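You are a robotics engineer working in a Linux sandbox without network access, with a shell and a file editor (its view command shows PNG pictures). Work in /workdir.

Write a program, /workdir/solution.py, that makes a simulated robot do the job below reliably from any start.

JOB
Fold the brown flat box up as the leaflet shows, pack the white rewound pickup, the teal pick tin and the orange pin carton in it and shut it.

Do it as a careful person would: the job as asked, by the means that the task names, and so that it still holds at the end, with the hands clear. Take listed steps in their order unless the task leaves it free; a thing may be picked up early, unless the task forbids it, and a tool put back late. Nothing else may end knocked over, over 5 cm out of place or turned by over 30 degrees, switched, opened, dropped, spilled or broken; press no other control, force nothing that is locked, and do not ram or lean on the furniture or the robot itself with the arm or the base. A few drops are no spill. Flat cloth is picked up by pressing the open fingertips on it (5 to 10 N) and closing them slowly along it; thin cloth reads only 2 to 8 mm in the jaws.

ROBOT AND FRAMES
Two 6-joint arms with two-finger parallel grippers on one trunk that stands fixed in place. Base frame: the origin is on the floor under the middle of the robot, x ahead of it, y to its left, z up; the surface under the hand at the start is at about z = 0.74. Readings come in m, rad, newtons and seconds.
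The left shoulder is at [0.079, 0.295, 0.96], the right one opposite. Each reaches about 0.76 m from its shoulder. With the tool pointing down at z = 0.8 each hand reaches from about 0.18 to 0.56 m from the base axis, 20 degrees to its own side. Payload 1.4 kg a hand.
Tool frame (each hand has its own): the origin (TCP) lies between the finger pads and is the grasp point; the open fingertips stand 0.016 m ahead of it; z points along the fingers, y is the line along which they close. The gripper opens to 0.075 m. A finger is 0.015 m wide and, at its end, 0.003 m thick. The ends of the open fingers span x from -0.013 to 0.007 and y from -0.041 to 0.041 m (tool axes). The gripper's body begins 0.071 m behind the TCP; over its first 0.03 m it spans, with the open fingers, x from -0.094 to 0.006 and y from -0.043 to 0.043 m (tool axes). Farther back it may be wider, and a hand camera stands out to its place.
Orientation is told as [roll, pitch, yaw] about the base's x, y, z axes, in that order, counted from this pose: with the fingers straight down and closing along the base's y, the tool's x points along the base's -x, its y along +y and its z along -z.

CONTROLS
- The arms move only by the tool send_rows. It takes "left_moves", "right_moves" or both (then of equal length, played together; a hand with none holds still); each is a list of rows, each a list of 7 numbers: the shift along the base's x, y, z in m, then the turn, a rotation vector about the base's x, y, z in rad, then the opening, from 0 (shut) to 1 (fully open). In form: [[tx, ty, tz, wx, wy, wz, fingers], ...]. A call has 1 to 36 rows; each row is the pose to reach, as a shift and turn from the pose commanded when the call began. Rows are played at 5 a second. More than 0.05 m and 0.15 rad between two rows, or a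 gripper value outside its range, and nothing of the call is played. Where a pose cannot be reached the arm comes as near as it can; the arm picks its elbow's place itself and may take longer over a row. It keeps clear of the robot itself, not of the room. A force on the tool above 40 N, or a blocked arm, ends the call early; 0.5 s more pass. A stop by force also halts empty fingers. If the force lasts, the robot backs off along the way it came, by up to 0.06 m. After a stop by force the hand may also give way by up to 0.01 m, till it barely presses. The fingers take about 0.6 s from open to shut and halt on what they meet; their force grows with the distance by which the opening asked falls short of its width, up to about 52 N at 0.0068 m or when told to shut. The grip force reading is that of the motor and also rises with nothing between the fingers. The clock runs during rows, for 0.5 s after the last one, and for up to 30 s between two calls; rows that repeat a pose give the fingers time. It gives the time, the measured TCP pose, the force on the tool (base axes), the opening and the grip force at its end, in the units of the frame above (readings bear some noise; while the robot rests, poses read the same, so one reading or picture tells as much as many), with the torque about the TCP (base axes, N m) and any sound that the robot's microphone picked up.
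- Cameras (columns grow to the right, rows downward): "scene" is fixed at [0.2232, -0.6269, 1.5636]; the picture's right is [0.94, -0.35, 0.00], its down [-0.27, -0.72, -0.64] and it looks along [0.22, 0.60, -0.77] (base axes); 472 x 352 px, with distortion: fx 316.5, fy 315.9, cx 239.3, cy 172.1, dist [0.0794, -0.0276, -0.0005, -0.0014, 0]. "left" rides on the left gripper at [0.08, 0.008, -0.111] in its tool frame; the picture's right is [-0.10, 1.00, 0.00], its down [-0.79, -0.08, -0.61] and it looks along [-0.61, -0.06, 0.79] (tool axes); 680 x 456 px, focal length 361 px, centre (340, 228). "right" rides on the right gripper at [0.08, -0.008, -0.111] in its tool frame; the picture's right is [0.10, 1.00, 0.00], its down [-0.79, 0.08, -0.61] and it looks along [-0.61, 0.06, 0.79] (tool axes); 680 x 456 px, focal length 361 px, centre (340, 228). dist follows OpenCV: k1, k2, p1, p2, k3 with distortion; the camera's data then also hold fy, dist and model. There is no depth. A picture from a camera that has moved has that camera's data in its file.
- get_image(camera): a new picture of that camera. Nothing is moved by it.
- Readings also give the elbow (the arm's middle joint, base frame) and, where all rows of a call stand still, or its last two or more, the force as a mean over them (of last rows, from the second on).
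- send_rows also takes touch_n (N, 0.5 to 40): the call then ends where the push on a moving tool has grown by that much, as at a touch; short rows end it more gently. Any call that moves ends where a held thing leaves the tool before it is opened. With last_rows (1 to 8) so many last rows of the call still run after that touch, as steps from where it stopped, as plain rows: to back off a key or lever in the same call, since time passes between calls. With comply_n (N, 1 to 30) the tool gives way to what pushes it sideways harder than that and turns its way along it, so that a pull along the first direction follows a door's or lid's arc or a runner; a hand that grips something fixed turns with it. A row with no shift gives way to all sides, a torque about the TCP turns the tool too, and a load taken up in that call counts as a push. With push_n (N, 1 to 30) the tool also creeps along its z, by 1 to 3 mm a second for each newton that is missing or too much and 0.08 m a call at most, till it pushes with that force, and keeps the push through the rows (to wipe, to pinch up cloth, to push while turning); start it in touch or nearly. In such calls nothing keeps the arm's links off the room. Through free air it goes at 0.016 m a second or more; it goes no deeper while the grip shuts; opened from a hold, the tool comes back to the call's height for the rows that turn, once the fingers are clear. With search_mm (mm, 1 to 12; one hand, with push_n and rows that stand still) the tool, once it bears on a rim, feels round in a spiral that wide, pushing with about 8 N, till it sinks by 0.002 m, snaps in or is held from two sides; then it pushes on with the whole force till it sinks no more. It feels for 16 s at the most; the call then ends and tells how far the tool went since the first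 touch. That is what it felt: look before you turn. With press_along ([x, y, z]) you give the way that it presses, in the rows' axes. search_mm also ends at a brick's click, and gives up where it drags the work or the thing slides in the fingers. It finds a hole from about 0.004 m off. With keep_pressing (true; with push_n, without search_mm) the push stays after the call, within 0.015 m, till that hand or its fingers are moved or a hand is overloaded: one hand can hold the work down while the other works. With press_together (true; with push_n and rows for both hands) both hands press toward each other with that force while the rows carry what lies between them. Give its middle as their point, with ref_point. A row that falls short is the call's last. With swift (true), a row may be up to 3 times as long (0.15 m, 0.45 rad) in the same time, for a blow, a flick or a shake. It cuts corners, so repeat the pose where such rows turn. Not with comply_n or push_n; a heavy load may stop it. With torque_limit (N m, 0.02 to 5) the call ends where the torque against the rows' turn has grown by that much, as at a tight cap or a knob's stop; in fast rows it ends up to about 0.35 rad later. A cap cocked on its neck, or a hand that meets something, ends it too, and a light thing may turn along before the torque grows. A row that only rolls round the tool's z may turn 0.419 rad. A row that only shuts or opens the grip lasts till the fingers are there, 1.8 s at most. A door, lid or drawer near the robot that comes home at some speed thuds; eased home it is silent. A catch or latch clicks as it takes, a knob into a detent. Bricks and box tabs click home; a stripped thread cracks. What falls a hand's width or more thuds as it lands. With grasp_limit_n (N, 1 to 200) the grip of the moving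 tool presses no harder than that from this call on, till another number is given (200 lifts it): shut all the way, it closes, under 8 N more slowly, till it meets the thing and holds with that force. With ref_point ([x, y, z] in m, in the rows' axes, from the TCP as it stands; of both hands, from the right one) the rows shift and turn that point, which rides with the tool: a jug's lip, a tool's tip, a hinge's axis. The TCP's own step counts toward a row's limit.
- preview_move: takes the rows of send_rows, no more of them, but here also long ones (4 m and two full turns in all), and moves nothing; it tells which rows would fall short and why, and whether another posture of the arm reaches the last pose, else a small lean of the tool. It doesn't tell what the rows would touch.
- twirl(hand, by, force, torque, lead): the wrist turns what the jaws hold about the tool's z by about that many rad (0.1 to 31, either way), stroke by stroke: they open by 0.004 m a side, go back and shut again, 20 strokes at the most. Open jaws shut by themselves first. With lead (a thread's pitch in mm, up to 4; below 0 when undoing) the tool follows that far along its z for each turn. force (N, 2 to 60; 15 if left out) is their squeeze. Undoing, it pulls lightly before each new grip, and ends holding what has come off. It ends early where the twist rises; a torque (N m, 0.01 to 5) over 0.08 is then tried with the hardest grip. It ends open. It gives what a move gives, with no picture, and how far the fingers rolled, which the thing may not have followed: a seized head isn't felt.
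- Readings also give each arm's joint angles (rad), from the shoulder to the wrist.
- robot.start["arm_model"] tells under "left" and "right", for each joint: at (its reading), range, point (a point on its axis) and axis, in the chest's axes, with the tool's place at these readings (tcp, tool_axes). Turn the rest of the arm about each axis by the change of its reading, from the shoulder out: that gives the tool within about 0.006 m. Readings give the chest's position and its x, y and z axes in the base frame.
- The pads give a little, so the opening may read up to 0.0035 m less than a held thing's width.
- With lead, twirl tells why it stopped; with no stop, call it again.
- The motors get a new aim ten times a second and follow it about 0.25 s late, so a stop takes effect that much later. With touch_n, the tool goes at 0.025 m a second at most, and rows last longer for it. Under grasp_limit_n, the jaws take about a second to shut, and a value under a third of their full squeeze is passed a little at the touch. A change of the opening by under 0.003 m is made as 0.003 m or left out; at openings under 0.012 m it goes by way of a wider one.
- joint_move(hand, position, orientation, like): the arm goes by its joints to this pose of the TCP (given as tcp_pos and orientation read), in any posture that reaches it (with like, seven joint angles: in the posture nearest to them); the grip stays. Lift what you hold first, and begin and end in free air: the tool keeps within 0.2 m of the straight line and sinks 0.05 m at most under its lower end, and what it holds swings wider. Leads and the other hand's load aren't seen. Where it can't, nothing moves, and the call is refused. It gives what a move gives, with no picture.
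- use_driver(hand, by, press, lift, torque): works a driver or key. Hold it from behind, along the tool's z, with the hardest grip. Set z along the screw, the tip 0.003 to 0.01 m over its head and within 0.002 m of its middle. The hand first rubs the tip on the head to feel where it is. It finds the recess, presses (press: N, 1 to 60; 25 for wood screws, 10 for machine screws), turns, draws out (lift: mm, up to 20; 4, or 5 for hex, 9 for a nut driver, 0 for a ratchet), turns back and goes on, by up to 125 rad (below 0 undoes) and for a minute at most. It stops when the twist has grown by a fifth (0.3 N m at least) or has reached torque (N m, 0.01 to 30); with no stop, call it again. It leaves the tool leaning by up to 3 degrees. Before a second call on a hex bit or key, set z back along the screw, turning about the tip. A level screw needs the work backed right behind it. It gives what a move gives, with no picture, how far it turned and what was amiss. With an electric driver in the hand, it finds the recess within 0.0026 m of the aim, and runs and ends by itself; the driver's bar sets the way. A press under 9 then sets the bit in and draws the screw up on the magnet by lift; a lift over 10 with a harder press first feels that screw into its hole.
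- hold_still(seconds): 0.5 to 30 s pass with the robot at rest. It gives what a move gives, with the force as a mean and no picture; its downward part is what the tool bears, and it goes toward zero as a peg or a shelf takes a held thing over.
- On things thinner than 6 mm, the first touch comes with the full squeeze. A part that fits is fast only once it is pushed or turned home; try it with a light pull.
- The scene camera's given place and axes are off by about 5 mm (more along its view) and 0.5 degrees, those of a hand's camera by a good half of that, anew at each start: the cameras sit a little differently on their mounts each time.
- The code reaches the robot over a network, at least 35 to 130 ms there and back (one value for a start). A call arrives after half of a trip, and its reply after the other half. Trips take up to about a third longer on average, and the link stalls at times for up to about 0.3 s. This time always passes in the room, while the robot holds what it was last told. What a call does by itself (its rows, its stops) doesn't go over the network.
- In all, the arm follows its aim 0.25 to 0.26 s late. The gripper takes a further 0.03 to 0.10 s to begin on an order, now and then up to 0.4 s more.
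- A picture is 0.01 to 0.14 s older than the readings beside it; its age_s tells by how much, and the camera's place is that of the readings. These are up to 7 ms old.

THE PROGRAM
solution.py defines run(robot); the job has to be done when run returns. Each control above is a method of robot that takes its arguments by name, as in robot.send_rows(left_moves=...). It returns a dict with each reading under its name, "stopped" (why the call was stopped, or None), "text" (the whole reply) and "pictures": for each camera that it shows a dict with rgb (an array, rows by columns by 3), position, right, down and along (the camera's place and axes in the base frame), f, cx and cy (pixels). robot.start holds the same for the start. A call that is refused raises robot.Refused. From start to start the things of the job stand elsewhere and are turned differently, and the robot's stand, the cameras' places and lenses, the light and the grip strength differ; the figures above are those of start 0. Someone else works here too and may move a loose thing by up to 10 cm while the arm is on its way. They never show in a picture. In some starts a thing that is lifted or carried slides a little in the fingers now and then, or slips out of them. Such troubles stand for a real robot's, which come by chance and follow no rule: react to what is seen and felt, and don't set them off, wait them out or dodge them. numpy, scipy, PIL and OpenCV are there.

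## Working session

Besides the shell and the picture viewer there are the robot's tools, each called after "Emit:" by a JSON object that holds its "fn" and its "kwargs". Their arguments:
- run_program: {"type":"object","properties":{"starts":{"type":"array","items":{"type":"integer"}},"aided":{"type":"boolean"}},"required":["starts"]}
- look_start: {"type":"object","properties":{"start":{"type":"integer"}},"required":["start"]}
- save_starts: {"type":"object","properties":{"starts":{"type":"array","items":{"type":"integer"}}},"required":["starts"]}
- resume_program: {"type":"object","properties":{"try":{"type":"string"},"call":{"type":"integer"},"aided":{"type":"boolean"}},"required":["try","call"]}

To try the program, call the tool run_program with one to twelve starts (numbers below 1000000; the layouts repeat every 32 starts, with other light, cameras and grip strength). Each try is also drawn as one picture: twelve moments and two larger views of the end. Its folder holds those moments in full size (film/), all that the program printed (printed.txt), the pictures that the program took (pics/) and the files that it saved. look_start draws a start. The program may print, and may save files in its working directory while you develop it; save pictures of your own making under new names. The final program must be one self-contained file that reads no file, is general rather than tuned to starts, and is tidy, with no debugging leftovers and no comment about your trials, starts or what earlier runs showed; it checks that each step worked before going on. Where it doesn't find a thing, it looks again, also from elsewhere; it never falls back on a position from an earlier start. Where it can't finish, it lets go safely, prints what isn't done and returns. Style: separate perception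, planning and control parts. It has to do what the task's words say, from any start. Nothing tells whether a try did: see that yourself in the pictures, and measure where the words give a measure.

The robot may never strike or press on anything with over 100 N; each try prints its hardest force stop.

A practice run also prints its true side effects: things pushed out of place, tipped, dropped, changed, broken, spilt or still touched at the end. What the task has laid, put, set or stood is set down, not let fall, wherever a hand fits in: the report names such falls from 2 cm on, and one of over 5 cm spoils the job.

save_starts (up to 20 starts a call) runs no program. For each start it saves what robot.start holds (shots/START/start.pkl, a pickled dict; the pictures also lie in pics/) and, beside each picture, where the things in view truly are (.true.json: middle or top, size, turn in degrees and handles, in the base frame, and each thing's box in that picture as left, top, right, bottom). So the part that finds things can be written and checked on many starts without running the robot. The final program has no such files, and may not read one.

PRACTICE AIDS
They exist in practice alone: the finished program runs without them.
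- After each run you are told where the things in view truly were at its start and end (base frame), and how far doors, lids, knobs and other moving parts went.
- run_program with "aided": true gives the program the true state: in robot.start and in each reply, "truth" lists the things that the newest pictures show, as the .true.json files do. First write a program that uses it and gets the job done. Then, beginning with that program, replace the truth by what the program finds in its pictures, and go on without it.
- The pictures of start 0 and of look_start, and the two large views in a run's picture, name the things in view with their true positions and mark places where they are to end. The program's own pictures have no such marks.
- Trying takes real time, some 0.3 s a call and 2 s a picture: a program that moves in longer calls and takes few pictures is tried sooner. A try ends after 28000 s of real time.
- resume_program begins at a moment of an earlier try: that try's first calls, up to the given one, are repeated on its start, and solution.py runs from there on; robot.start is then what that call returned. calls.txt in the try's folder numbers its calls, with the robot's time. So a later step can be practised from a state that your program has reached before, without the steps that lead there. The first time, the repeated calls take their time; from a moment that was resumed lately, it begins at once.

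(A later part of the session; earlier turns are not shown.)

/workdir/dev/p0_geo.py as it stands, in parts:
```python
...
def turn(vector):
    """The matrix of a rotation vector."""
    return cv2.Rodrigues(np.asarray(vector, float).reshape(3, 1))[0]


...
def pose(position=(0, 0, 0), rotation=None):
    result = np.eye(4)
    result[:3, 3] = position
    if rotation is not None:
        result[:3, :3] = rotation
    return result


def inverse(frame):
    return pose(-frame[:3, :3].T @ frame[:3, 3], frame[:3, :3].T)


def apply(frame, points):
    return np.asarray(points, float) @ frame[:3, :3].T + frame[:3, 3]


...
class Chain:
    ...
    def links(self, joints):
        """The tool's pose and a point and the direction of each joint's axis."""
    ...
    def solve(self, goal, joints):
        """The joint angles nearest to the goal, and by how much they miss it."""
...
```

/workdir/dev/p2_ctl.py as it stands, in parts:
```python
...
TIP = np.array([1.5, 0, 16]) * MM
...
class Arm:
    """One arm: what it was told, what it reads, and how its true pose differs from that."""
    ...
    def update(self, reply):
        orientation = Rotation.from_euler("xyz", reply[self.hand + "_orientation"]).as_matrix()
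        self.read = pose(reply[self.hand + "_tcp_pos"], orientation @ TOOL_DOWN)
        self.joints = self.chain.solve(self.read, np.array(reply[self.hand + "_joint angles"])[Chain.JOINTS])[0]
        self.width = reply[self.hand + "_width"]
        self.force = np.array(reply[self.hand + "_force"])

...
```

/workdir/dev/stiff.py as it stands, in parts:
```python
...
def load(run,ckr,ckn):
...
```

```bash
cd /workdir/dev; python - <<'E'
from h import *
import pickle
d=pickle.load(open('/workdir/runs/059_start23/ck_catch6_0.pkl','rb')); B=d['extra']['B']
A=d['arms']['right']
for n,k,o in pickle.load(open('/workdir/runs/062_start23/log.pkl','rb'))[1:]:
    if 'time' not in o: continue
    A.update(o); T=inverse(B)@A.tool
    if apply(T,TIP)[2]<.03: print(n,len(k.get('right_moves',[])),apply(T,TIP)*1000,'z',T[:3,2]*57.3,'F',A.force@B[:3,:3],np.array(o['right_wrist_torque']), np.round(A.joints,2).tolist())
E
```

```text
send_rows 17 [28.6  3.1  9.5] z [-23.1   0.4 -52.4] F [-0.3 -0.5  1.9] [-0.1  0.1 -0.1] [0.47, 0.76, 1.7, 0.47, 1.17, -0.04]
send_rows 6 [34.4 -3.9 -6.2] z [-22.3  -1.4 -52.8] F [ 3.2  2.9 36.8] [-0.1 -0.   0.1] [0.47, 0.8, 1.7, 0.47, 1.16, -0.04]
send_rows 6 [32.9 -4.  -5.8] z [-22.5  -1.6 -52.7] F [ 7.8  1.7 34.8] [-0.1 -0.1  0.1] [0.47, 0.81, 1.69, 0.48, 1.16, -0.04]
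send_rows 0 [32.9 -4.  -5.7] z [-22.5  -1.6 -52.7] F [ 8.2  1.  34.1] [-0.1  0.   0.1] [0.47, 0.81, 1.69, 0.48, 1.16, -0.04]
send_rows 0 [32.9 -4.1 -5.8] z [-22.5  -1.6 -52.7] F [ 7.8 -0.4 35.1] [-0.1 -0.1  0.1] [0.47, 0.81, 1.7, 0.48, 1.16, -0.04]
send_rows 0 [32.9 -4.2 -5.7] z [-22.5  -1.6 -52.7] F [ 7.5  1.  33.8] [-0.1 -0.   0.1] [0.47, 0.81, 1.7, 0.48, 1.16, -0.04]
send_rows 17 [28.6  1.3 10.7] z [-23.2   0.2 -52.4] F [ 0.3 -0.3  1.4] [-0.  0.  0.] [0.47, 0.76, 1.7, 0.47, 1.17, -0.04]
send_rows 6 [36.1 -6.7 -6.3] z [-22.1  -1.6 -52.8] F [ 3.7  0.4 36.9] [ 0.1 -0.1  0.1] [0.47, 0.8, 1.71, 0.47, 1.17, -0.05]
send_rows 6 [34.2 -6.7 -5.5] z [-22.6  -1.5 -52.6] F [ 7.6  2.5 34.5] [-0.1 -0.   0.1] [0.47, 0.79, 1.72, 0.46, 1.16, -0.04]
send_rows 0 [34.2 -6.8 -5.4] z [-22.6  -1.5 -52.6] F [ 7.1  2.8 33.5] [-0.1  0.   0. ] [0.47, 0.79, 1.72, 0.46, 1.16, -0.04]
send_rows 0 [34.2 -6.8 -5.4] z [-22.6  -1.5 -52.6] F [ 7.   2.7 33.8] [-0.2 -0.   0.1] [0.47, 0.79, 1.72, 0.46, 1.16, -0.04]
send_rows 0 [34.1 -6.8 -5.4] z [-22.6  -1.5 -52.6] F [ 8.2  2.4 35.1] [-0.1 -0.   0.1] [0.47, 0.79, 1.72, 0.46, 1.16, -0.04]
send_rows 17 [27.   0.   8.3] z [-23.5  -0.  -52.3] F [ 0.1 -0.5  2. ] [-0.   0.1 -0. ] [0.48, 0.76, 1.7, 0.47, 1.16, -0.04]
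send_rows 6 [33.5 -6.7 -6.4] z [-22.2  -1.3 -52.8] F [ 2.4  2.  36.6] [-0.1 -0.   0.1] [0.47, 0.8, 1.71, 0.46, 1.17, -0.04]
send_rows 6 [28.5 -3.3  2.3] z [-23.9  -1.2 -52.1] F [ 2.5  1.4 15.6] [-0.1  0.   0. ] [0.47, 0.78, 1.71, 0.47, 1.14, -0.04]
```

```bash
cd /workdir/dev; cat > t_k.py <<'E'
from h import *
for run in sys.argv[1:]:
    L=pickle.load(open(f'/workdir/runs/{run}/log.pkl','rb')); st=L[0][2]
    for h in HANDS:
        A=Arm(st,h); told=A.read; D=[];T=[];Fs=[]
        for n,k,o in L[1:]:
            if 'time' not in o or n=='get_image': continue
            if h+'_moves' in k:
                r=np.array(k[h+'_moves'][-1]); told=pose(told[:3,3]+r[:3],turn(r[3:6])@told[:3,:3])
            A.update(o)
            if o['stopped']: told=A.read
            tool,P,ax=A.chain.links(A.joints); F=np.array(o[h+'_force']); M=np.array(o[h+'_wrist_torque'])
            T.append(-(np.cross(ax,tool[:3,3]-P)@F+ax@M)); D.append(A.chain.solve(told,A.joints)[0]-A.joints); Fs.append(np.linalg.norm(F))
        D,T=np.array(D),np.array(T)
        K=(D*T).sum(0)/(D*D).sum(0)
        print(run,h,'K',K,'res',(T-K*D).std(0)*10,'maxF',np.sort(Fs)[-5:])
        for j in (1,2):
            o=np.argsort(np.abs(D[:,j]))[-5:]; print('   J',j+1,(D[o,j]*1000).round(1),(T[o,j]).round(1))
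E
python t_k.py 059_start16 059_start7
```

```text
059_start16 left K [293.  351.5 261.1  17.3  13.2  10.5] res [ 6.2 15.4 26.6  7.2  1.2  0.8] maxF [32.8 32.8 33.1 33.3 33.8]
   J 2 [48.6 49.6 50.3 50.9 53.5] [18.2 17.4 17.5 17.  18.1]
   J 3 [ 20.1  20.2  20.5 -20.8  30. ] [ 9.6  8.8  9.  -1.5 -1.3]
059_start16 right K [289.7 371.7 248.9  15.4  13.9   9.9] res [ 6.3 14.1 14.7  5.6  1.1  0.8] maxF [32.7 33.  33.  33.2 34. ]
   J 2 [33.8 34.2 34.9 36.  38.8] [14.9 15.  14.8 10.3 15.2]
   J 3 [20.9 21.  26.6 26.8 27.5] [4.8 6.5 7.  7.  7.1]
059_start7 left K [259.9 363.7 210.   13.3  13.   10.2] res [ 6.4 13.2 14.5  6.   1.2  0.8] maxF [32.  32.  32.1 32.2 32.7]
   J 2 [26.2 26.5 28.6 29.9 30.4] [ 9.4  9.3 11.1 10.8 10.1]
   J 3 [18.2 18.5 18.8 20.8 20.8] [4.7 4.6 4.9 4.5 4.4]
059_start7 right K [290.6 328.  180.8  17.9  13.2  12.3] res [ 5.6 13.5 28.7  6.9  1.1  0.7] maxF [31.5 31.6 31.8 32.1 32.2]
   J 2 [47.6 47.8 48.3 48.4 48.9] [15.9 15.9 16.1 16.6 16.7]
   J 3 [ 16.3 -16.7 -17.6  19.3  25.7] [ 7.8  1.4 -1.5 -1.7 -1.1]
```

```bash
cd /workdir/dev; cat > t_k.py <<'E'
from h import *
D=[];T=[];W=[];E=[];Q=[]
for run in sys.argv[1:]:
    L=pickle.load(open(f'/workdir/runs/{run}/log.pkl','rb')); st=L[0][2]
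    for h in HANDS:
        A=Arm(st,h); told=A.read
        for n,k,o in L[1:]:
            if 'time' not in o or n=='get_image': continue
            if h+'_moves' in k:
                r=np.array(k[h+'_moves'][-1]); told=pose(told[:3,3]+r[:3],turn(r[3:6])@told[:3,:3])
            A.update(o)
            if o['stopped']: told=A.read
            tool,P,ax=A.chain.links(A.joints); F=np.array(o[h+'_force']); M=np.array(o[h+'_wrist_torque'])
            T.append(-(np.cross(ax,tool[:3,3]-P)@F+ax@M)); D.append(A.chain.solve(told,A.joints)[0]-A.joints); W.append(np.r_[F,M]); E.append(told[:3,3]-A.read[:3,3]); Q.append(A.joints)
D,T,W,E,Q=map(np.array,(D,T,W,E,Q)); np.savez('/workdir/tmp/k.npz',D=D,T=T,W=W,E=E,Q=Q)
X1=np.c_[D,np.ones(len(D))]; C=np.linalg.lstsq(X1,T,rcond=None)[0]; print(C.T); print((T-X1@C).std(0)*10)
big=np.where(np.linalg.norm(W[:,:3],axis=1)>25)[0][::6]
for i in big: print('F',W[i,:3],'D',D[i]*1000,'T',T[i],'E',E[i]*1000)
E
python t_k.py 059_start16 059_start7
```

```text
[[130.9  50.4  23.5  -8.1 -17.4 -13.1   0.1]
 [121.9 270.6 149.4  10.8   1.9 -17.4   0.2]
 [ 67.6 114.2  73.4  15.9   5.1  -9.2   0.2]
 [ 10.3  -7.3   5.9  17.3  -2.1  -9.3   0.1]
 [ -8.9   3.2   2.4  -0.8  12.6  -0.2  -0. ]
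 [ -2.8   0.8  -0.5  -0.7  -1.4   6.6   0. ]]
[4.5 7.3 9.2 6.4 1.1 0.8]
F [ 2.7  6.4 25.1] D [ 12.2  34.1   8.9 -51.8  -8.8  17.4] T [ 3.2 11.   5.1 -0.8 -0.1  0.1] E [ -1.9  -8.  -17.8]
F [ 2.9  2.4 28.8] D [  4.7  33.9  16.4 -22.3  99.1 -21.8] T [ 1.7 13.2  6.7 -0.   1.4 -0.3] E [ -0.   16.2 -24.9]
F [-2.6  5.2 31.4] D [  3.   45.   20.  105.4  69.2 -30.2] T [ 1.9 17.1  8.9  1.9  0.9 -0.4] E [-30.9  27.3 -42.6]
F [-4.3  5.  32. ] D [  2.3  49.6   9.8 115.2  70.4 -29.3] T [ 1.3 17.4  8.9  1.8  1.  -0.3] E [-30.4  27.7 -43.1]
F [ -0.7 -10.4  30.2] D [  9.1  31.9   9.8 -61.7  31.3   0.3] T [ 3.5 10.7  4.3 -0.8  0.5  0.1] E [  3.5   0.  -16. ]
F [-0.8 -3.8 31.7] D [  5.   32.4  16.8   1.7  99.5 -25.9] T [ 1.1 12.2  5.7 -0.2  1.5 -0.3] E [ -6.7 -18.8 -21.6]
F [ 1.4 -3.8 29. ] D [  3.   28.5  16.6  -5.1  76.7 -25.2] T [ 1.6 11.4  5.8  0.   1.1 -0.3] E [ -5.9 -14.9 -18.9]
F [-4.6 -4.4 32.1] D [  4.9  33.8  27.5  62.4  70.2 -23.8] T [ 1.4 14.9  7.1  0.9  1.  -0.3] E [-28.6 -17.5 -29.9]
F [ 2.   5.1 30.3] D [  4.8  24.4  16.5 -41.4  85.4 -16.7] T [ 2.  10.1  5.1 -0.4  1.  -0.2] E [  0.4  12.8 -16. ]
F [ 0.9  5.4 24.8] D [  2.8  23.4   3.5 -21.8  51.4  -9.5] T [ 1.9  7.9  3.8 -0.5  0.7 -0.1] E [  0.5   7.6 -11.4]
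F [ 3.5  3.7 30.8] D [  6.6  29.9   9.7 -17.6 105.6 -30.4] T [ 1.7 10.8  6.   0.1  1.1 -0.3] E [ -0.7  16.7 -17.4]
F [ 0.1 -4.2 28. ] D [  3.4  36.3  13.5  23.3  99.5 -20. ] T [ 1.6 12.9  6.3  0.3  1.3 -0.2] E [ -6.3 -22.5 -26.4]
F [ 0.7 -9.2 29.2] D [10.6 38.1 16.3 35.5 -1.3  1.1] T [ 4.4 15.4  7.8  1.1 -0.2  0.1] E [-22.2  -7.2 -27.9]
F [-2.7 -4.3 31.8] D [  2.9  46.9   6.   83.8  61.6 -23. ] T [ 1.  16.8  8.5  1.3  0.9 -0.3] E [-21.9 -25.5 -33.9]
F [-2.2 -3.4 30.1] D [  4.6  48.3   0.4  95.7  66.1 -20.1] T [ 0.8 16.1  8.3  1.4  0.9 -0.3] E [-23.1 -25.9 -34.1]
```

```bash
cd /workdir; ls dev; wc -l dev/p*.py; cat solution.py
```

```text
__pycache__
ba.py
base.py
cal1.py
clear.py
col.py
fake.py
flat.py
g1.py
h.py
k1.py
lg.py
m0.py
m1.py
m2.py
mont.py
p0_geo.py
p1_vis.py
p2_ctl.py
p3_job.py
p4_run.py
r1.py
rd.py
stiff.py
synth.py
t_find.py
t_k.py
t_read.py
top.py
trace.py
zoom.py
   268 dev/p0_geo.py
   425 dev/p1_vis.py
   276 dev/p2_ctl.py
   557 dev/p3_job.py
   528 dev/p4_run.py
  2054 total
import sys; sys.path.insert(0,'/workdir/dev')
from h import *
from p3_job import *
@main
def run(robot):
    j=devjob(robot,'059_start23','catch6_0'); rig=j.rig; hand='left'; arm=rig.arms[hand]
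    j.angles.update({'left side':92,'right side':92})
    for lean,head,press in ((0,-4,9),(6,-4,9),(11,-4,9),(16,-4,9),(11,4,9),(11,-12,9),(11,-4,14)):
        site,held=j.sites('catch',hand); hold=Hold(held,'right','catch')
        def way(g,y,z,p,l=(0,0)): return site.way((-(89.5+g),y,z),-head,(-lean,0),(p,*l))
        def pr(tag,z0=0):
            f=robot.truth; a=[f[k]['now'] for k in ('front wall','wall top','inner wall')]; t=site.tip_of(arm)
            hgt=folded('inner',(0,-138,1.5),front=a[0],top=a[1],inner=a[2])[2]-1.5
            print(' ',tag,a,f['']['yaw'],'tip',t,'slip',round(t[2]-z0-hgt,1),'F',arm.force@j.box[:3,:3])
        print(lean,head,press)
        rig.move(left=[way(11,-138,100,0),way(11,-138,12,0)],right=[hold.over(100),hold.over(12)])
        rig.move(left=[way(11,-138,-4,0)],right=[hold.down()],step=.008)
        h=site.tip_of(arm)[2]; counter=hold.down((-.5*press,0))
        rig.move(left=[way(11,-138,h,0,(0,-3)),way(5,-138,h,4,(0,-4)),way(0,-138,h,press,(0,-3-.3*press))],right=[counter],step=.005); pr('push',h)
        z0=site.tip_of(arm)[2]
        for aa in ((0,4),(8,12),(15,)):
            rig.move(left=[way(0,-56.6-81*np.cos(a*DEG),z0+81*np.sin(a*DEG),press,(0,a/5-.3*press)) for a in aa]); pr(f'arc {aa[-1]}',z0)
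            if abs(site.tip_of(arm)[0])<75: break
        rig.move(left=[way(0,-138,z0+8,press*.6),way(5,-138,z0+8,0),way(14,-138,z0+8,0),way(14,-138,100,0)],right=[hold.down(),hold.down(),hold.over(2),hold.over(90)])
        j.stand_by('right'); j.inspect('left','catch')
```

```bash
cd /workdir; cat dev/p0_geo.py dev/p2_ctl.py
```

```text
"""Folds a flat mailer box, packs three small things in it and shuts it."""
import re
from functools import lru_cache
from itertools import product

import cv2
import numpy as np
from scipy.ndimage import distance_transform_edt, map_coordinates
from scipy.optimize import least_squares
from scipy.spatial import cKDTree
from scipy.spatial.transform import Rotation

# ============================================================================
# Geometry: poses, the box, the hand and the arm
# ============================================================================

MM = 0.001
DEG = np.pi / 180
TABLE_Z = 0.74
CARD = 3 * MM
X, Y, Z = np.eye(3)
TOOL_DOWN = np.diag([-1.0, 1.0, -1.0])
HANDS = ("left", "right")


def turn(vector):
    """The matrix of a rotation vector."""
    return cv2.Rodrigues(np.asarray(vector, float).reshape(3, 1))[0]


def turn_vector(matrix):
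    return Rotation.from_matrix(matrix).as_rotvec()


def pose(position=(0, 0, 0), rotation=None):
    result = np.eye(4)
    result[:3, 3] = position
    if rotation is not None:
        result[:3, :3] = rotation
    return result


def inverse(frame):
    return pose(-frame[:3, :3].T @ frame[:3, 3], frame[:3, :3].T)


def apply(frame, points):
    return np.asarray(points, float) @ frame[:3, :3].T + frame[:3, 3]


def about(point, vector):
    """The motion that turns by a rotation vector about a point."""
    rotation = turn(vector)
    return pose(np.asarray(point) - rotation @ point, rotation)


def blend(first, second, share):
    swing = turn_vector(second[:3, :3] @ first[:3, :3].T)
    return pose(first[:3, 3] + share * (second[:3, 3] - first[:3, 3]), turn(share * swing) @ first[:3, :3])


def on_table(x, y, yaw):
    return pose((x, y, TABLE_Z), turn(yaw * Z))


def yaw_of(frame):
    return np.arctan2(frame[1, 0], frame[0, 0])


def wrap(angle, period=2 * np.pi):
    return (angle + period / 2) % period - period / 2


def unit(vector):
    return vector / np.linalg.norm(vector, axis=-1, keepdims=True)


def dot(first, second):
    return np.sum(first * second, -1)


class Panel:
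    """One stiff piece of the blank, in the flat blank's frame (mm).

    The frame lies on the table under the middle of the box's floor: x runs to
    the right along the long walls and y toward the lid.
    """

    def __init__(self, parent, hinge, axis, outline, creases):
        self.parent = parent
        self.hinge = np.array([*hinge, 1.5]) * MM
        self.axis = np.array(axis, float)
        self.outline = np.array(outline, float) * MM
        self.creases = creases


def make_panels():
    def both_halves(half):
        return half + [(-x, y) for x, y in half[::-1]]

    panels = {
        "floor": Panel(None, (0, 0), X, both_halves([(96.5, -56.6), (96.5, 56.6)]), (0, 1, 2, 3)),
        "front": Panel("floor", (0, -56.6), -X, both_halves([(98, -99.7), (98, -56.6)]), (1, 3)),
        "top": Panel("front", (0, -99.7), -X, both_halves([(94, -106.5), (94.3, -99.7)]), (1, 3)),
        "inner": Panel("top", (0, -106.5), -X, both_halves(
            [(36, -147.7), (38, -150.7), (69, -150.7), (71, -147.7), (91, -147.7), (94, -106.5)]), (5,)),
        "back": Panel("floor", (0, 56.6), X, both_halves([(96.5, 56.6), (96.5, 99.8)]), (1, 3)),
        "lid": Panel("back", (0, 99.8), X, both_halves([(92, 99.8), (92, 202.6)]), (0, 1, 2, 3)),
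        "flap": Panel("lid", (0, 202.6), X, both_halves([(88, 202.6), (76, 238.2)]), (3,)),
    }
    for name, s in (("right", 1), ("left", -1)):
        def sided(outline, s=s):
            return [(s * x, y) for x, y in outline]

        panels[name + " side"] = Panel("floor", (s * 96.5, 0), -s * Y, sided(
            [(96.5, -53), (139.9, -53), (139.9, 53), (96.5, 53)]), (0, 2, 3))
        panels[name + " front ear"] = Panel(name + " side", (0, -53), -X, sided(
            [(100, -53), (100, -109.1), (128.1, -109.1), (138, -89.4), (138, -53)]), (4,))
        panels[name + " back ear"] = Panel(name + " side", (0, 53), X, sided(
            [(99.6, 53), (99.6, 104.1), (128.1, 104.1), (138, 84.1), (138, 53)]), (4,))
        panels[name + " wing"] = Panel("lid", (s * 92, 0), -s * Y, sided(
            [(92, 107.9), (100.5, 109.6), (109.7, 116.1), (119.1, 129.2), (127.5, 145.4), (127.5, 183.1),
             (92, 196.8)]), (6,))
    return panels


PANELS = make_panels()
SLOTS = [np.array([(s * 35, -52.5), (s * 72, -52.5), (s * 72, -47.1), (s * 35, -47.1)]) * MM for s in (1, -1)]


def panel_frames(angles):
    """For each panel, the motion from its place in the flat blank to its folded place."""
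    frames = {}
    for name, panel in PANELS.items():
        fold = about(panel.hinge, panel.axis * angles.get(name, 0.0))
        frames[name] = frames[panel.parent] @ fold if panel.parent else fold
    return frames


class Item:
    """A thing to pack, as a prism (mm): its outline, and the heights between which it shows its colour."""

    def __init__(self, length, width, rounding, coloured):
        angles = np.arange(0.5, 24) * np.pi / 12
        rim = np.c_[np.cos(angles), np.sin(angles)]
        self.length, self.width, self.rounding = length, width, rounding
        self.outline = (np.sign(rim) * [length / 2 - rounding, width / 2 - rounding] + rounding * rim) * MM
        self.coloured = np.concatenate([np.c_[self.outline, np.full(24, height * MM)] for height in coloured])

    def surface(self):
        points = block((-self.length / 2, -self.width / 2, 0), (self.length / 2, self.width / 2, 17), 4)
        return points[self.distance(points) < 0.5 * MM]

    def distance(self, points):
        """From its outline, for points in its own frame."""
        beyond = np.abs(points[..., :2]) - (np.array([self.length, self.width]) / 2 - self.rounding) * MM
        return np.linalg.norm(np.maximum(beyond, 0), axis=-1) + np.minimum(beyond.max(-1), 0) - self.rounding * MM


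ITEMS = {"pickup": Item(70, 18, 9, (13, 16)), "tin": Item(48, 48, 24, (10, 16)), "carton": Item(50, 34, 0, (0, 17))}


def finger_edges(width=0.0):
    """Points along the long edges of both fingers, in the tool's frame."""
    z = np.arange(16.0, -50.0, -1.0)
    slanted = np.interp(z, [-50, -45, -35, -20, 0, 16], [-98, -75, -52, -36, -17, -4])
    thickness = np.interp(z, [-60, -30, -10, 0, 16], [27, 14, 7, 5, 2.5])
    return np.concatenate([np.c_[x, side * (y * MM + width / 2) / MM, z] * MM for side in (-1, 1)
                           for x in (slanted, 0 * z + 7) for y in (0 * z, thickness)])


def block(low, high, spacing):
    """Points all over the faces of a block (mm)."""
    axes = [np.linspace(a, b, max(2, int((b - a) / spacing) + 1)) for a, b in zip(low, high)]
    points = np.stack(np.meshgrid(*axes), -1).reshape(-1, 3)
    return points[((points == low) | (points == high)).any(1)] * MM


GRIPPER_BODY = block((-94, -55, -101), (6, 55, -71), 10)
WRIST_AND_CAMERA = np.r_[block((-74, -30, -260), (-14, 30, -101), 12), block((-14, -15, -150), (80, 15, -125), 12),
                         apply(pose((0.08, 0, -0.111), turn(-0.66 * Y)), block((-21, -29, -23), (21, 29, 3), 8))]


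def hand_points(width):
    """Points all over a hand, in the tool's frame."""
    half = width / MM / 2 + 27
    return np.r_[finger_edges(width)[::3], block((-98, -half, -71), (7, half, -50), 10), GRIPPER_BODY, WRIST_AND_CAMERA]


def within(outline, points):
    """Which points lie inside a convex outline."""
    hull = cv2.convexHull(np.float32(outline / MM))[:, 0] * MM
    sides, offsets = np.roll(hull, -1, 0) - hull, points[:, None, :2] - hull
    return (sides[:, 0] * offsets[..., 1] - sides[:, 1] * offsets[..., 0] >= 0).all(1)


def outer_gap(name, frame, points):
    """The least distance of the points over a panel from its outer face."""
    local = apply(inverse(frame), points)
    over = within(PANELS[name].outline, local)
    return -local[over, 2].max() if over.any() else np.inf


class Chain:
    """Forward and inverse kinematics of one arm, as its motors reckon them."""

    JOINTS = [0, 1, 3, 4, 5, 6]
    BEAM_CORNER = (0.157, 0.832)

    def __init__(self, start, hand):
        model = start["arm_model"][hand]
        chest = np.array(start["chest position"])
        self.home = np.array(model["at"])[self.JOINTS]
        self.limits = np.array(model["range"])[self.JOINTS]
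        self.points = np.array(model["point"])[self.JOINTS] + chest
        self.axes = unit(np.array(model["axis"])[self.JOINTS])
        self.tool = pose(np.array(model["tcp"]) + chest,
                         Rotation.from_matrix(np.array(model["tool_axes"]).T).as_matrix())

    def links(self, joints):
        """The tool's pose and a point and the direction of each joint's axis."""
        frame, points, axes = np.eye(4), [], []
        for point, axis, change in zip(self.points, self.axes, joints - self.home):
            points.append(apply(frame, point))
            axes.append(frame[:3, :3] @ axis)
            frame = frame @ about(point, axis * change)
        return frame @ self.tool, np.array(points), np.array(axes)

    def forward(self, joints):
        return self.links(joints)[0]

    def solve(self, goal, joints):
        """The joint angles nearest to the goal, and by how much they miss it."""
        for _ in range(30):
            tool, points, axes = self.links(joints)
            error = np.r_[goal[:3, 3] - tool[:3, 3], 0.2 * turn_vector(goal[:3, :3] @ tool[:3, :3].T)]
            if np.abs(error).max() < 2e-5:
                break
            jacobian = np.vstack([np.cross(axes, tool[:3, 3] - points).T, 0.2 * axes.T])
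            step = np.linalg.solve(jacobian.T @ jacobian + 1e-5 * np.eye(6), jacobian.T @ error)
            joints = np.clip(joints + step * min(1.0, 0.4 / np.abs(step).max()), *self.limits.T)
        return joints, np.linalg.norm(error)

    def margin(self, joints):
        return np.minimum(joints - self.limits[:, 0], self.limits[:, 1] - joints).min()

    def slack(self, tools):
        """For many poses of the tool, about how far (m) each is from the end of the reach and from the chest."""
        across, fingers, place = tools[..., :3, 0], tools[..., :3, 2], tools[..., :3, 3]
        wrist = place - 0.1663 * fingers - 0.044 * across - [*self.points[0, :2], self.points[1, 2]]
        outward = unit(wrist * [1, 1, 0])
        sideways = np.cross(Z, outward)
        link = unit(fingers - dot(fingers, sideways)[..., None] * sideways)
        span = wrist - 0.074 * link - 0.02 * outward
        length = np.linalg.norm(span, axis=-1)
        forearm = np.arctan2(dot(span, outward), span[..., 2]) + 0.24 + np.arccos(
            np.clip((length ** 2 - 0.0061) / (0.5044 * length), -1, 1))
        pitch = wrap(np.arctan2(dot(link, outward), link[..., 2]) - forearm)
        roll = np.arccos(np.clip(dot(across, np.cross(sideways, link)), -1, 1))
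        margins = [0.51 - length, 0.15 * (1.5 - np.abs(pitch)), 0.15 * (2.0 - roll)]
        camera, body = place + 0.08 * across - 0.118 * fingers, place - 0.044 * across - 0.078 * fingers
        for point, from_beam, from_shoulder in ((camera, 0.043, 0.1), (body, 0.065, 0.125)):
            beyond = point[..., ::2] - self.BEAM_CORNER
            margins += [np.linalg.norm(np.maximum(beyond, 0), axis=-1) + np.minimum(beyond.max(-1), 0) - from_beam,
                        np.linalg.norm(point[..., :2] - self.points[0, :2], axis=-1) - from_shoulder]
        return np.min(margins + [camera[..., 0] - 0.13], 0)


from p1_vis import *  # DEV
# ============================================================================
# Control
# ============================================================================

OPENING = 75 * MM
TIP = np.array([1.5, 0, 16]) * MM
LET_GO, OUT_OF_REACH = "left the tool", "out of reach"


class GiveUp(Exception):
    """The job can't go on."""


class Setback(Exception):
    """A step went wrong in a way that may be put right."""


class Arm:
    """One arm: what it was told, what it reads, and how its true pose differs from that."""

    FLEX = np.array([0.0, 0.0007, 0.0042, 0.017, 0.008, 0.0])
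    STIFFNESS = np.array([300.0, 200.0, 200.0, 17.0, 13.3, 11.5])
    FRICTION = np.array([1.0, 1.0, 0.8, 0.07, 0.03, 0.05])

    def __init__(self, start, hand):
        self.hand = hand
        self.chain = Chain(start, hand)
        self.offsets = np.zeros(6)
        self.mount = np.zeros(6)
        self.grip = min(1.0, start[hand + "_width"] / OPENING)
        self.update(start)
        self.told = self.read
        self.aim, self.effort = self.read, np.zeros(3)
        self.adrift = False

    def update(self, reply):
        orientation = Rotation.from_euler("xyz", reply[self.hand + "_orientation"]).as_matrix()
        self.read = pose(reply[self.hand + "_tcp_pos"], orientation @ TOOL_DOWN)
        self.joints = self.chain.solve(self.read, np.array(reply[self.hand + "_joint angles"])[Chain.JOINTS])[0]
        self.width = reply[self.hand + "_width"]
        self.force = np.array(reply[self.hand + "_force"])

    def bend(self, joints, offsets=None):
        """By how much the true joint angles exceed the read ones."""
        tool, points, axes = self.chain.links(joints)
        centres = np.array([(points[1] + points[2]) / 2, 0.375 * points[2] + 0.625 * points[3],
                            apply(tool, [-0.04, 0, -0.13])])
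        weights = np.array([(14, 16, 12), (14, 16, 12), (0, 16, 12), (0, 0, 12), (0, 0, 12), (0, 0, 12)])
        torques = -np.cross(axes, weights @ centres - weights.sum(1)[:, None] * points)[:, 2]
        return (self.offsets if offsets is None else offsets) + self.FLEX * torques

    def true_tool(self, joints, offsets=None):
        return self.chain.forward(joints + self.bend(joints, offsets))

    def true_camera(self, shot, offsets=None, mount=None):
        on_tool = inverse(self.chain.forward(shot.joints)) @ shot.told
        return nudged(self.true_tool(shot.joints, offsets) @ on_tool, self.mount if mount is None else mount)

    @property
    def tool(self):
        """Where the tool truly is."""
        return self.true_tool(self.joints)

    @property
    def way(self):
        """The waypoint that it was last given."""
        return Way(self.aim, self.grip * OPENING, self.effort)

    def rest_here(self, adrift=False):
        self.told, self.aim, self.effort, self.adrift = self.read, self.tool, np.zeros(3), adrift

    def levers(self, joints):
        """The torque in each joint for a force at the fingertips."""
        tool, points, axes = self.chain.links(joints)
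        return np.cross(axes, apply(tool, TIP) - points)

    @property
    def push(self):
        """The force with which the fingertips push, judged by how far the joints trail their aims."""
        torques = (self.chain.solve(self.told, self.joints)[0] - self.joints) * self.STIFFNESS
        return np.linalg.lstsq(self.levers(self.joints) / self.FRICTION[:, None], torques / self.FRICTION, None)[0]

    def order_for(self, goal, effort, joints):
        """The pose to tell so that the tool pushes with an effort at a true pose.

        Also gives the joint angles there, and by how much the arm falls short of it.
        """
        bend = self.bend(joints)
        true, miss = self.chain.solve(goal, joints + bend)
        joints = true - self.bend(true - bend)
        told = joints + self.levers(joints) @ effort / self.STIFFNESS
        return self.chain.forward(told), joints, miss + max(0.0, -self.chain.margin(told)) * 0.2


class Rig:
    """The two arms and the cameras."""

    def __init__(self, robot):
        self.robot = robot
        self.arms = {hand: Arm(robot.start, hand) for hand in HANDS}
        self.reply = robot.start
        self.heard = []

    def take(self, reply):
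        self.reply = reply
        for arm in self.arms.values():
            arm.update(reply)
        self.heard += [line for line in reply["text"].splitlines() if "sound" in line or "click" in line]

    @property
    def clicks(self):
        return "".join(self.heard).count("click")

    def shot_of(self, camera, picture):
        if camera not in self.arms:
            return Shot(picture)
        shot = Shot(picture, camera, self.arms[camera].joints)
        shot.camera = self.arms[camera].true_camera(shot)
        shot.hide_gripper(self.arms[camera].read, self.arms[camera].width)
        return shot

    def look(self, camera):
        return self.shot_of(camera, self.robot.get_image(camera=camera)["pictures"][camera])

    def wait(self, seconds=0.5):
        self.take(self.robot.hold_still(seconds=seconds))

    def move(self, step=0.03, swing=0.12, rest=0, grip=None, retries=3, strict=True, **paths):
        """Takes the hands through lists of waypoints, in step with each other, with a limit on the grip (N).

        Card that slides out of the jaws stops a call too; the move then goes on, up to so many retries.
        Any other stop, or a pose out of reach, is a setback if the move is strict.
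        """
        now = {hand: self.arms[hand].way for hand in paths}
        pushing = {hand: [arm.way] for hand, arm in self.arms.items() if arm.effort.any()}
        rows = {hand: [] for hand in paths}
        for index in range(max(map(len, paths.values()))):
            goals = {hand: path[index].after(now[hand]) if index < len(path) else now[hand]
                     for hand, path in paths.items()}
            count = max(now[hand].rows_to(goals[hand], step, swing) for hand in paths)
            for hand in paths:
                rows[hand] += [now[hand].toward(goals[hand], k / count) for k in range(1, count + 1)]
            now = goals
        rows = {hand: ways + ways[-1:] * rest for hand, ways in rows.items()}
        orders = {hand: self.orders(hand, ways, strict) for hand, ways in rows.items()}
        for first in range(0, len(next(iter(orders.values()))), 36):
            stopped, row = self.send({hand: order[first:first + 36] for hand, order in orders.items()}, grip)
            if stopped and LET_GO in stopped and retries:
                print("   resumed", first + row)  # DEV
                left_over = {hand: ways[first + row:] for hand, ways in rows.items()}
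                return self.move(step, swing, 0, grip, retries - 1, strict, **{**pushing, **left_over})
            if stopped and strict:
                raise Setback(stopped)
            if stopped:
                return

    def orders(self, hand, ways, strict):
        arm, joints, result = self.arms[hand], self.arms[hand].joints, []
        for way in ways:
            order, joints, miss = arm.order_for(way.pose, way.effort, joints)
            if miss > 0.004 and strict:
                raise Setback(f"the {hand} hand is {OUT_OF_REACH} at {np.round(way.pose[:3, 3], 3)}")
            result.append((order, way))
        return result

    def send(self, orders, grip):
        """Plays rows. Gives why they were cut short, or None, and the last row that was begun."""
        arguments = {"grasp_limit_n": grip} if grip else {}
        for hand, order in orders.items():
            told = self.arms[hand].told
            arguments[hand + "_moves"] = [[*map(float, goal[:3, 3] - told[:3, 3]),
                                           *map(float, turn_vector(goal[:3, :3] @ told[:3, :3].T)),
                                           float(np.clip(way.width / OPENING, 0, 1))] for goal, way in order]
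        self.take(self.robot.send_rows(**arguments))
        short = [line for line in self.reply["text"].splitlines() if OUT_OF_REACH in line]
        stopped = self.reply["stopped"] or "".join(short) or None
        named = re.search(r"row (\d+)", stopped or "")
        for hand, order in orders.items():
            arm = self.arms[hand]
            row = min(int(named[1]), len(order)) - 1 if named else len(order) - 1
            arm.told, way = order[row]
            arm.aim, arm.grip, arm.effort = way.pose, way.width / OPENING, way.effort
        for hand in HANDS if self.reply["stopped"] else orders if short else ():
            self.arms[hand].rest_here(adrift=not self.reply["stopped"])
        return stopped, row

    def settle(self):
        """Gives each arm whose commanded pose is no longer known a new one: the pose that it has."""
        for hand, arm in self.arms.items():
            if arm.adrift:
                self.take(self.robot.joint_move(hand=hand, position=list(self.reply[hand + "_tcp_pos"]),
                                                orientation=list(self.reply[hand + "_orientation"]),
                                                like=list(self.reply[hand + "_joint angles"])))
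                arm.rest_here()


class Way:
    """A waypoint: the tool's true pose, its opening and the force that it pushes with. None keeps a value."""

    def __init__(self, pose=None, width=None, effort=(0.0, 0.0, 0.0)):
        self.pose, self.width, self.effort = pose, width, np.array(effort, float)

    def after(self, last):
        return Way(last.pose if self.pose is None else self.pose, last.width if self.width is None else self.width,
                   self.effort)

    def toward(self, goal, share):
        return Way(blend(self.pose, goal.pose, share), self.width + share * (goal.width - self.width),
                   self.effort + share * (goal.effort - self.effort))

    def strained(self):
        """About the pose that the soft arm has to be told for this."""
        wrist = apply(self.pose, (-0.044, 0, -0.2))
        swing = np.cross(apply(self.pose, TIP) - wrist, self.effort) / 14
        return pose(self.effort * [1.2, 1.2, 0.6] * MM) @ about(wrist, swing) @ self.pose

    def rows_to(self, goal, step, swing):
        force = np.linalg.norm(goal.effort - self.effort)
        shift = np.linalg.norm(goal.pose[:3, 3] - self.pose[:3, 3])
        angle = np.linalg.norm(turn_vector(goal.pose[:3, :3] @ self.pose[:3, :3].T))
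        return int(np.ceil(max(1, shift / step + force / 15, force / 4, angle / swing + force / 8,
                               abs(goal.width - self.width) / (0.35 * OPENING)) - 1e-3))


def hand_pose(tip, yaw=0.0, lean=(0.0, 0.0), finger=0.0):
    """The tool's pose with a fingertip at a point.

    The hand is turned by yaw, and then its top leans over by the vector lean (rad) about that fingertip.
    finger is the tip's place along the closing line.
    """
    rotation = turn(np.cross(Z, [*lean, 0.0])) @ turn(yaw * Z) @ TOOL_DOWN
    return pose(np.asarray(tip) - rotation @ (TIP + finger * Y), rotation)


def calibrate(rig, fits):
    """Fits both arms' joint offsets and camera mounts to views of the blank and of the open fingers.

    Gives the blank's pose and how badly the worst view agrees.
    """
    mounts = []
    for hand, arm in rig.arms.items():
        shots = [fit.shot for fit in fits if fit.shot.hand == hand]
        mounts.append(MountFit(shots, inverse(arm.chain.forward(shots[0].joints)) @ shots[0].told, OPENING))
    print("mounts", [round(float(m.share), 2) for m in mounts])  # DEV
    guess = fits[0].box
    start = np.array([*guess[:2, 3], yaw_of(guess)])
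    spread = np.r_[[0.015, 0.015, 0.03, 0.06, 0.06, 0.06], MountFit.SPREAD]
    slack = np.diag(np.r_[[0.003] * 3, [0.0007] * 3] ** 2)
    weights = [np.linalg.cholesky(np.linalg.inv(np.linalg.inv(fit.information) + slack)).T for fit in fits]

    def split(x):
        return dict(zip(HANDS, x[:24].reshape(2, 12) * spread)), on_table(*(start + 0.02 * x[24:]))

    def residuals(x):
        errors, box = split(x)
        result = [np.r_[error[:6] / spread[:6], 0.7 * mount.weight @ (error[6:] - mount.change)]
                  for error, mount in zip(errors.values(), mounts)]
        for fit, weight in zip(fits, weights):
            error = errors[fit.shot.hand]
            seen = rig.arms[fit.shot.hand].true_camera(fit.shot, error[:6], error[6:]) @ fit.view
            gap = inverse(box) @ seen
            result.append(weight @ np.r_[turn_vector(gap[:3, :3]), gap[:3, 3]])
        return np.concatenate(result)

    first = np.concatenate([np.r_[np.zeros(6), mount.change] / spread for mount in mounts] + [np.zeros(3)])
    solution = least_squares(residuals, first, loss="soft_l1", f_scale=2.0, max_nfev=20)
    errors, box = split(solution.x)
    for hand, error in errors.items():
        arm = rig.arms[hand]
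        arm.offsets, arm.mount = error[:6], error[6:]
        arm.aim = arm.true_tool(arm.chain.solve(arm.told, arm.joints)[0])
    print("misfits", np.abs(solution.fun[24:]).reshape(-1, 6).max(1))  # DEV
    return box, np.abs(solution.fun[24:]).max()
```

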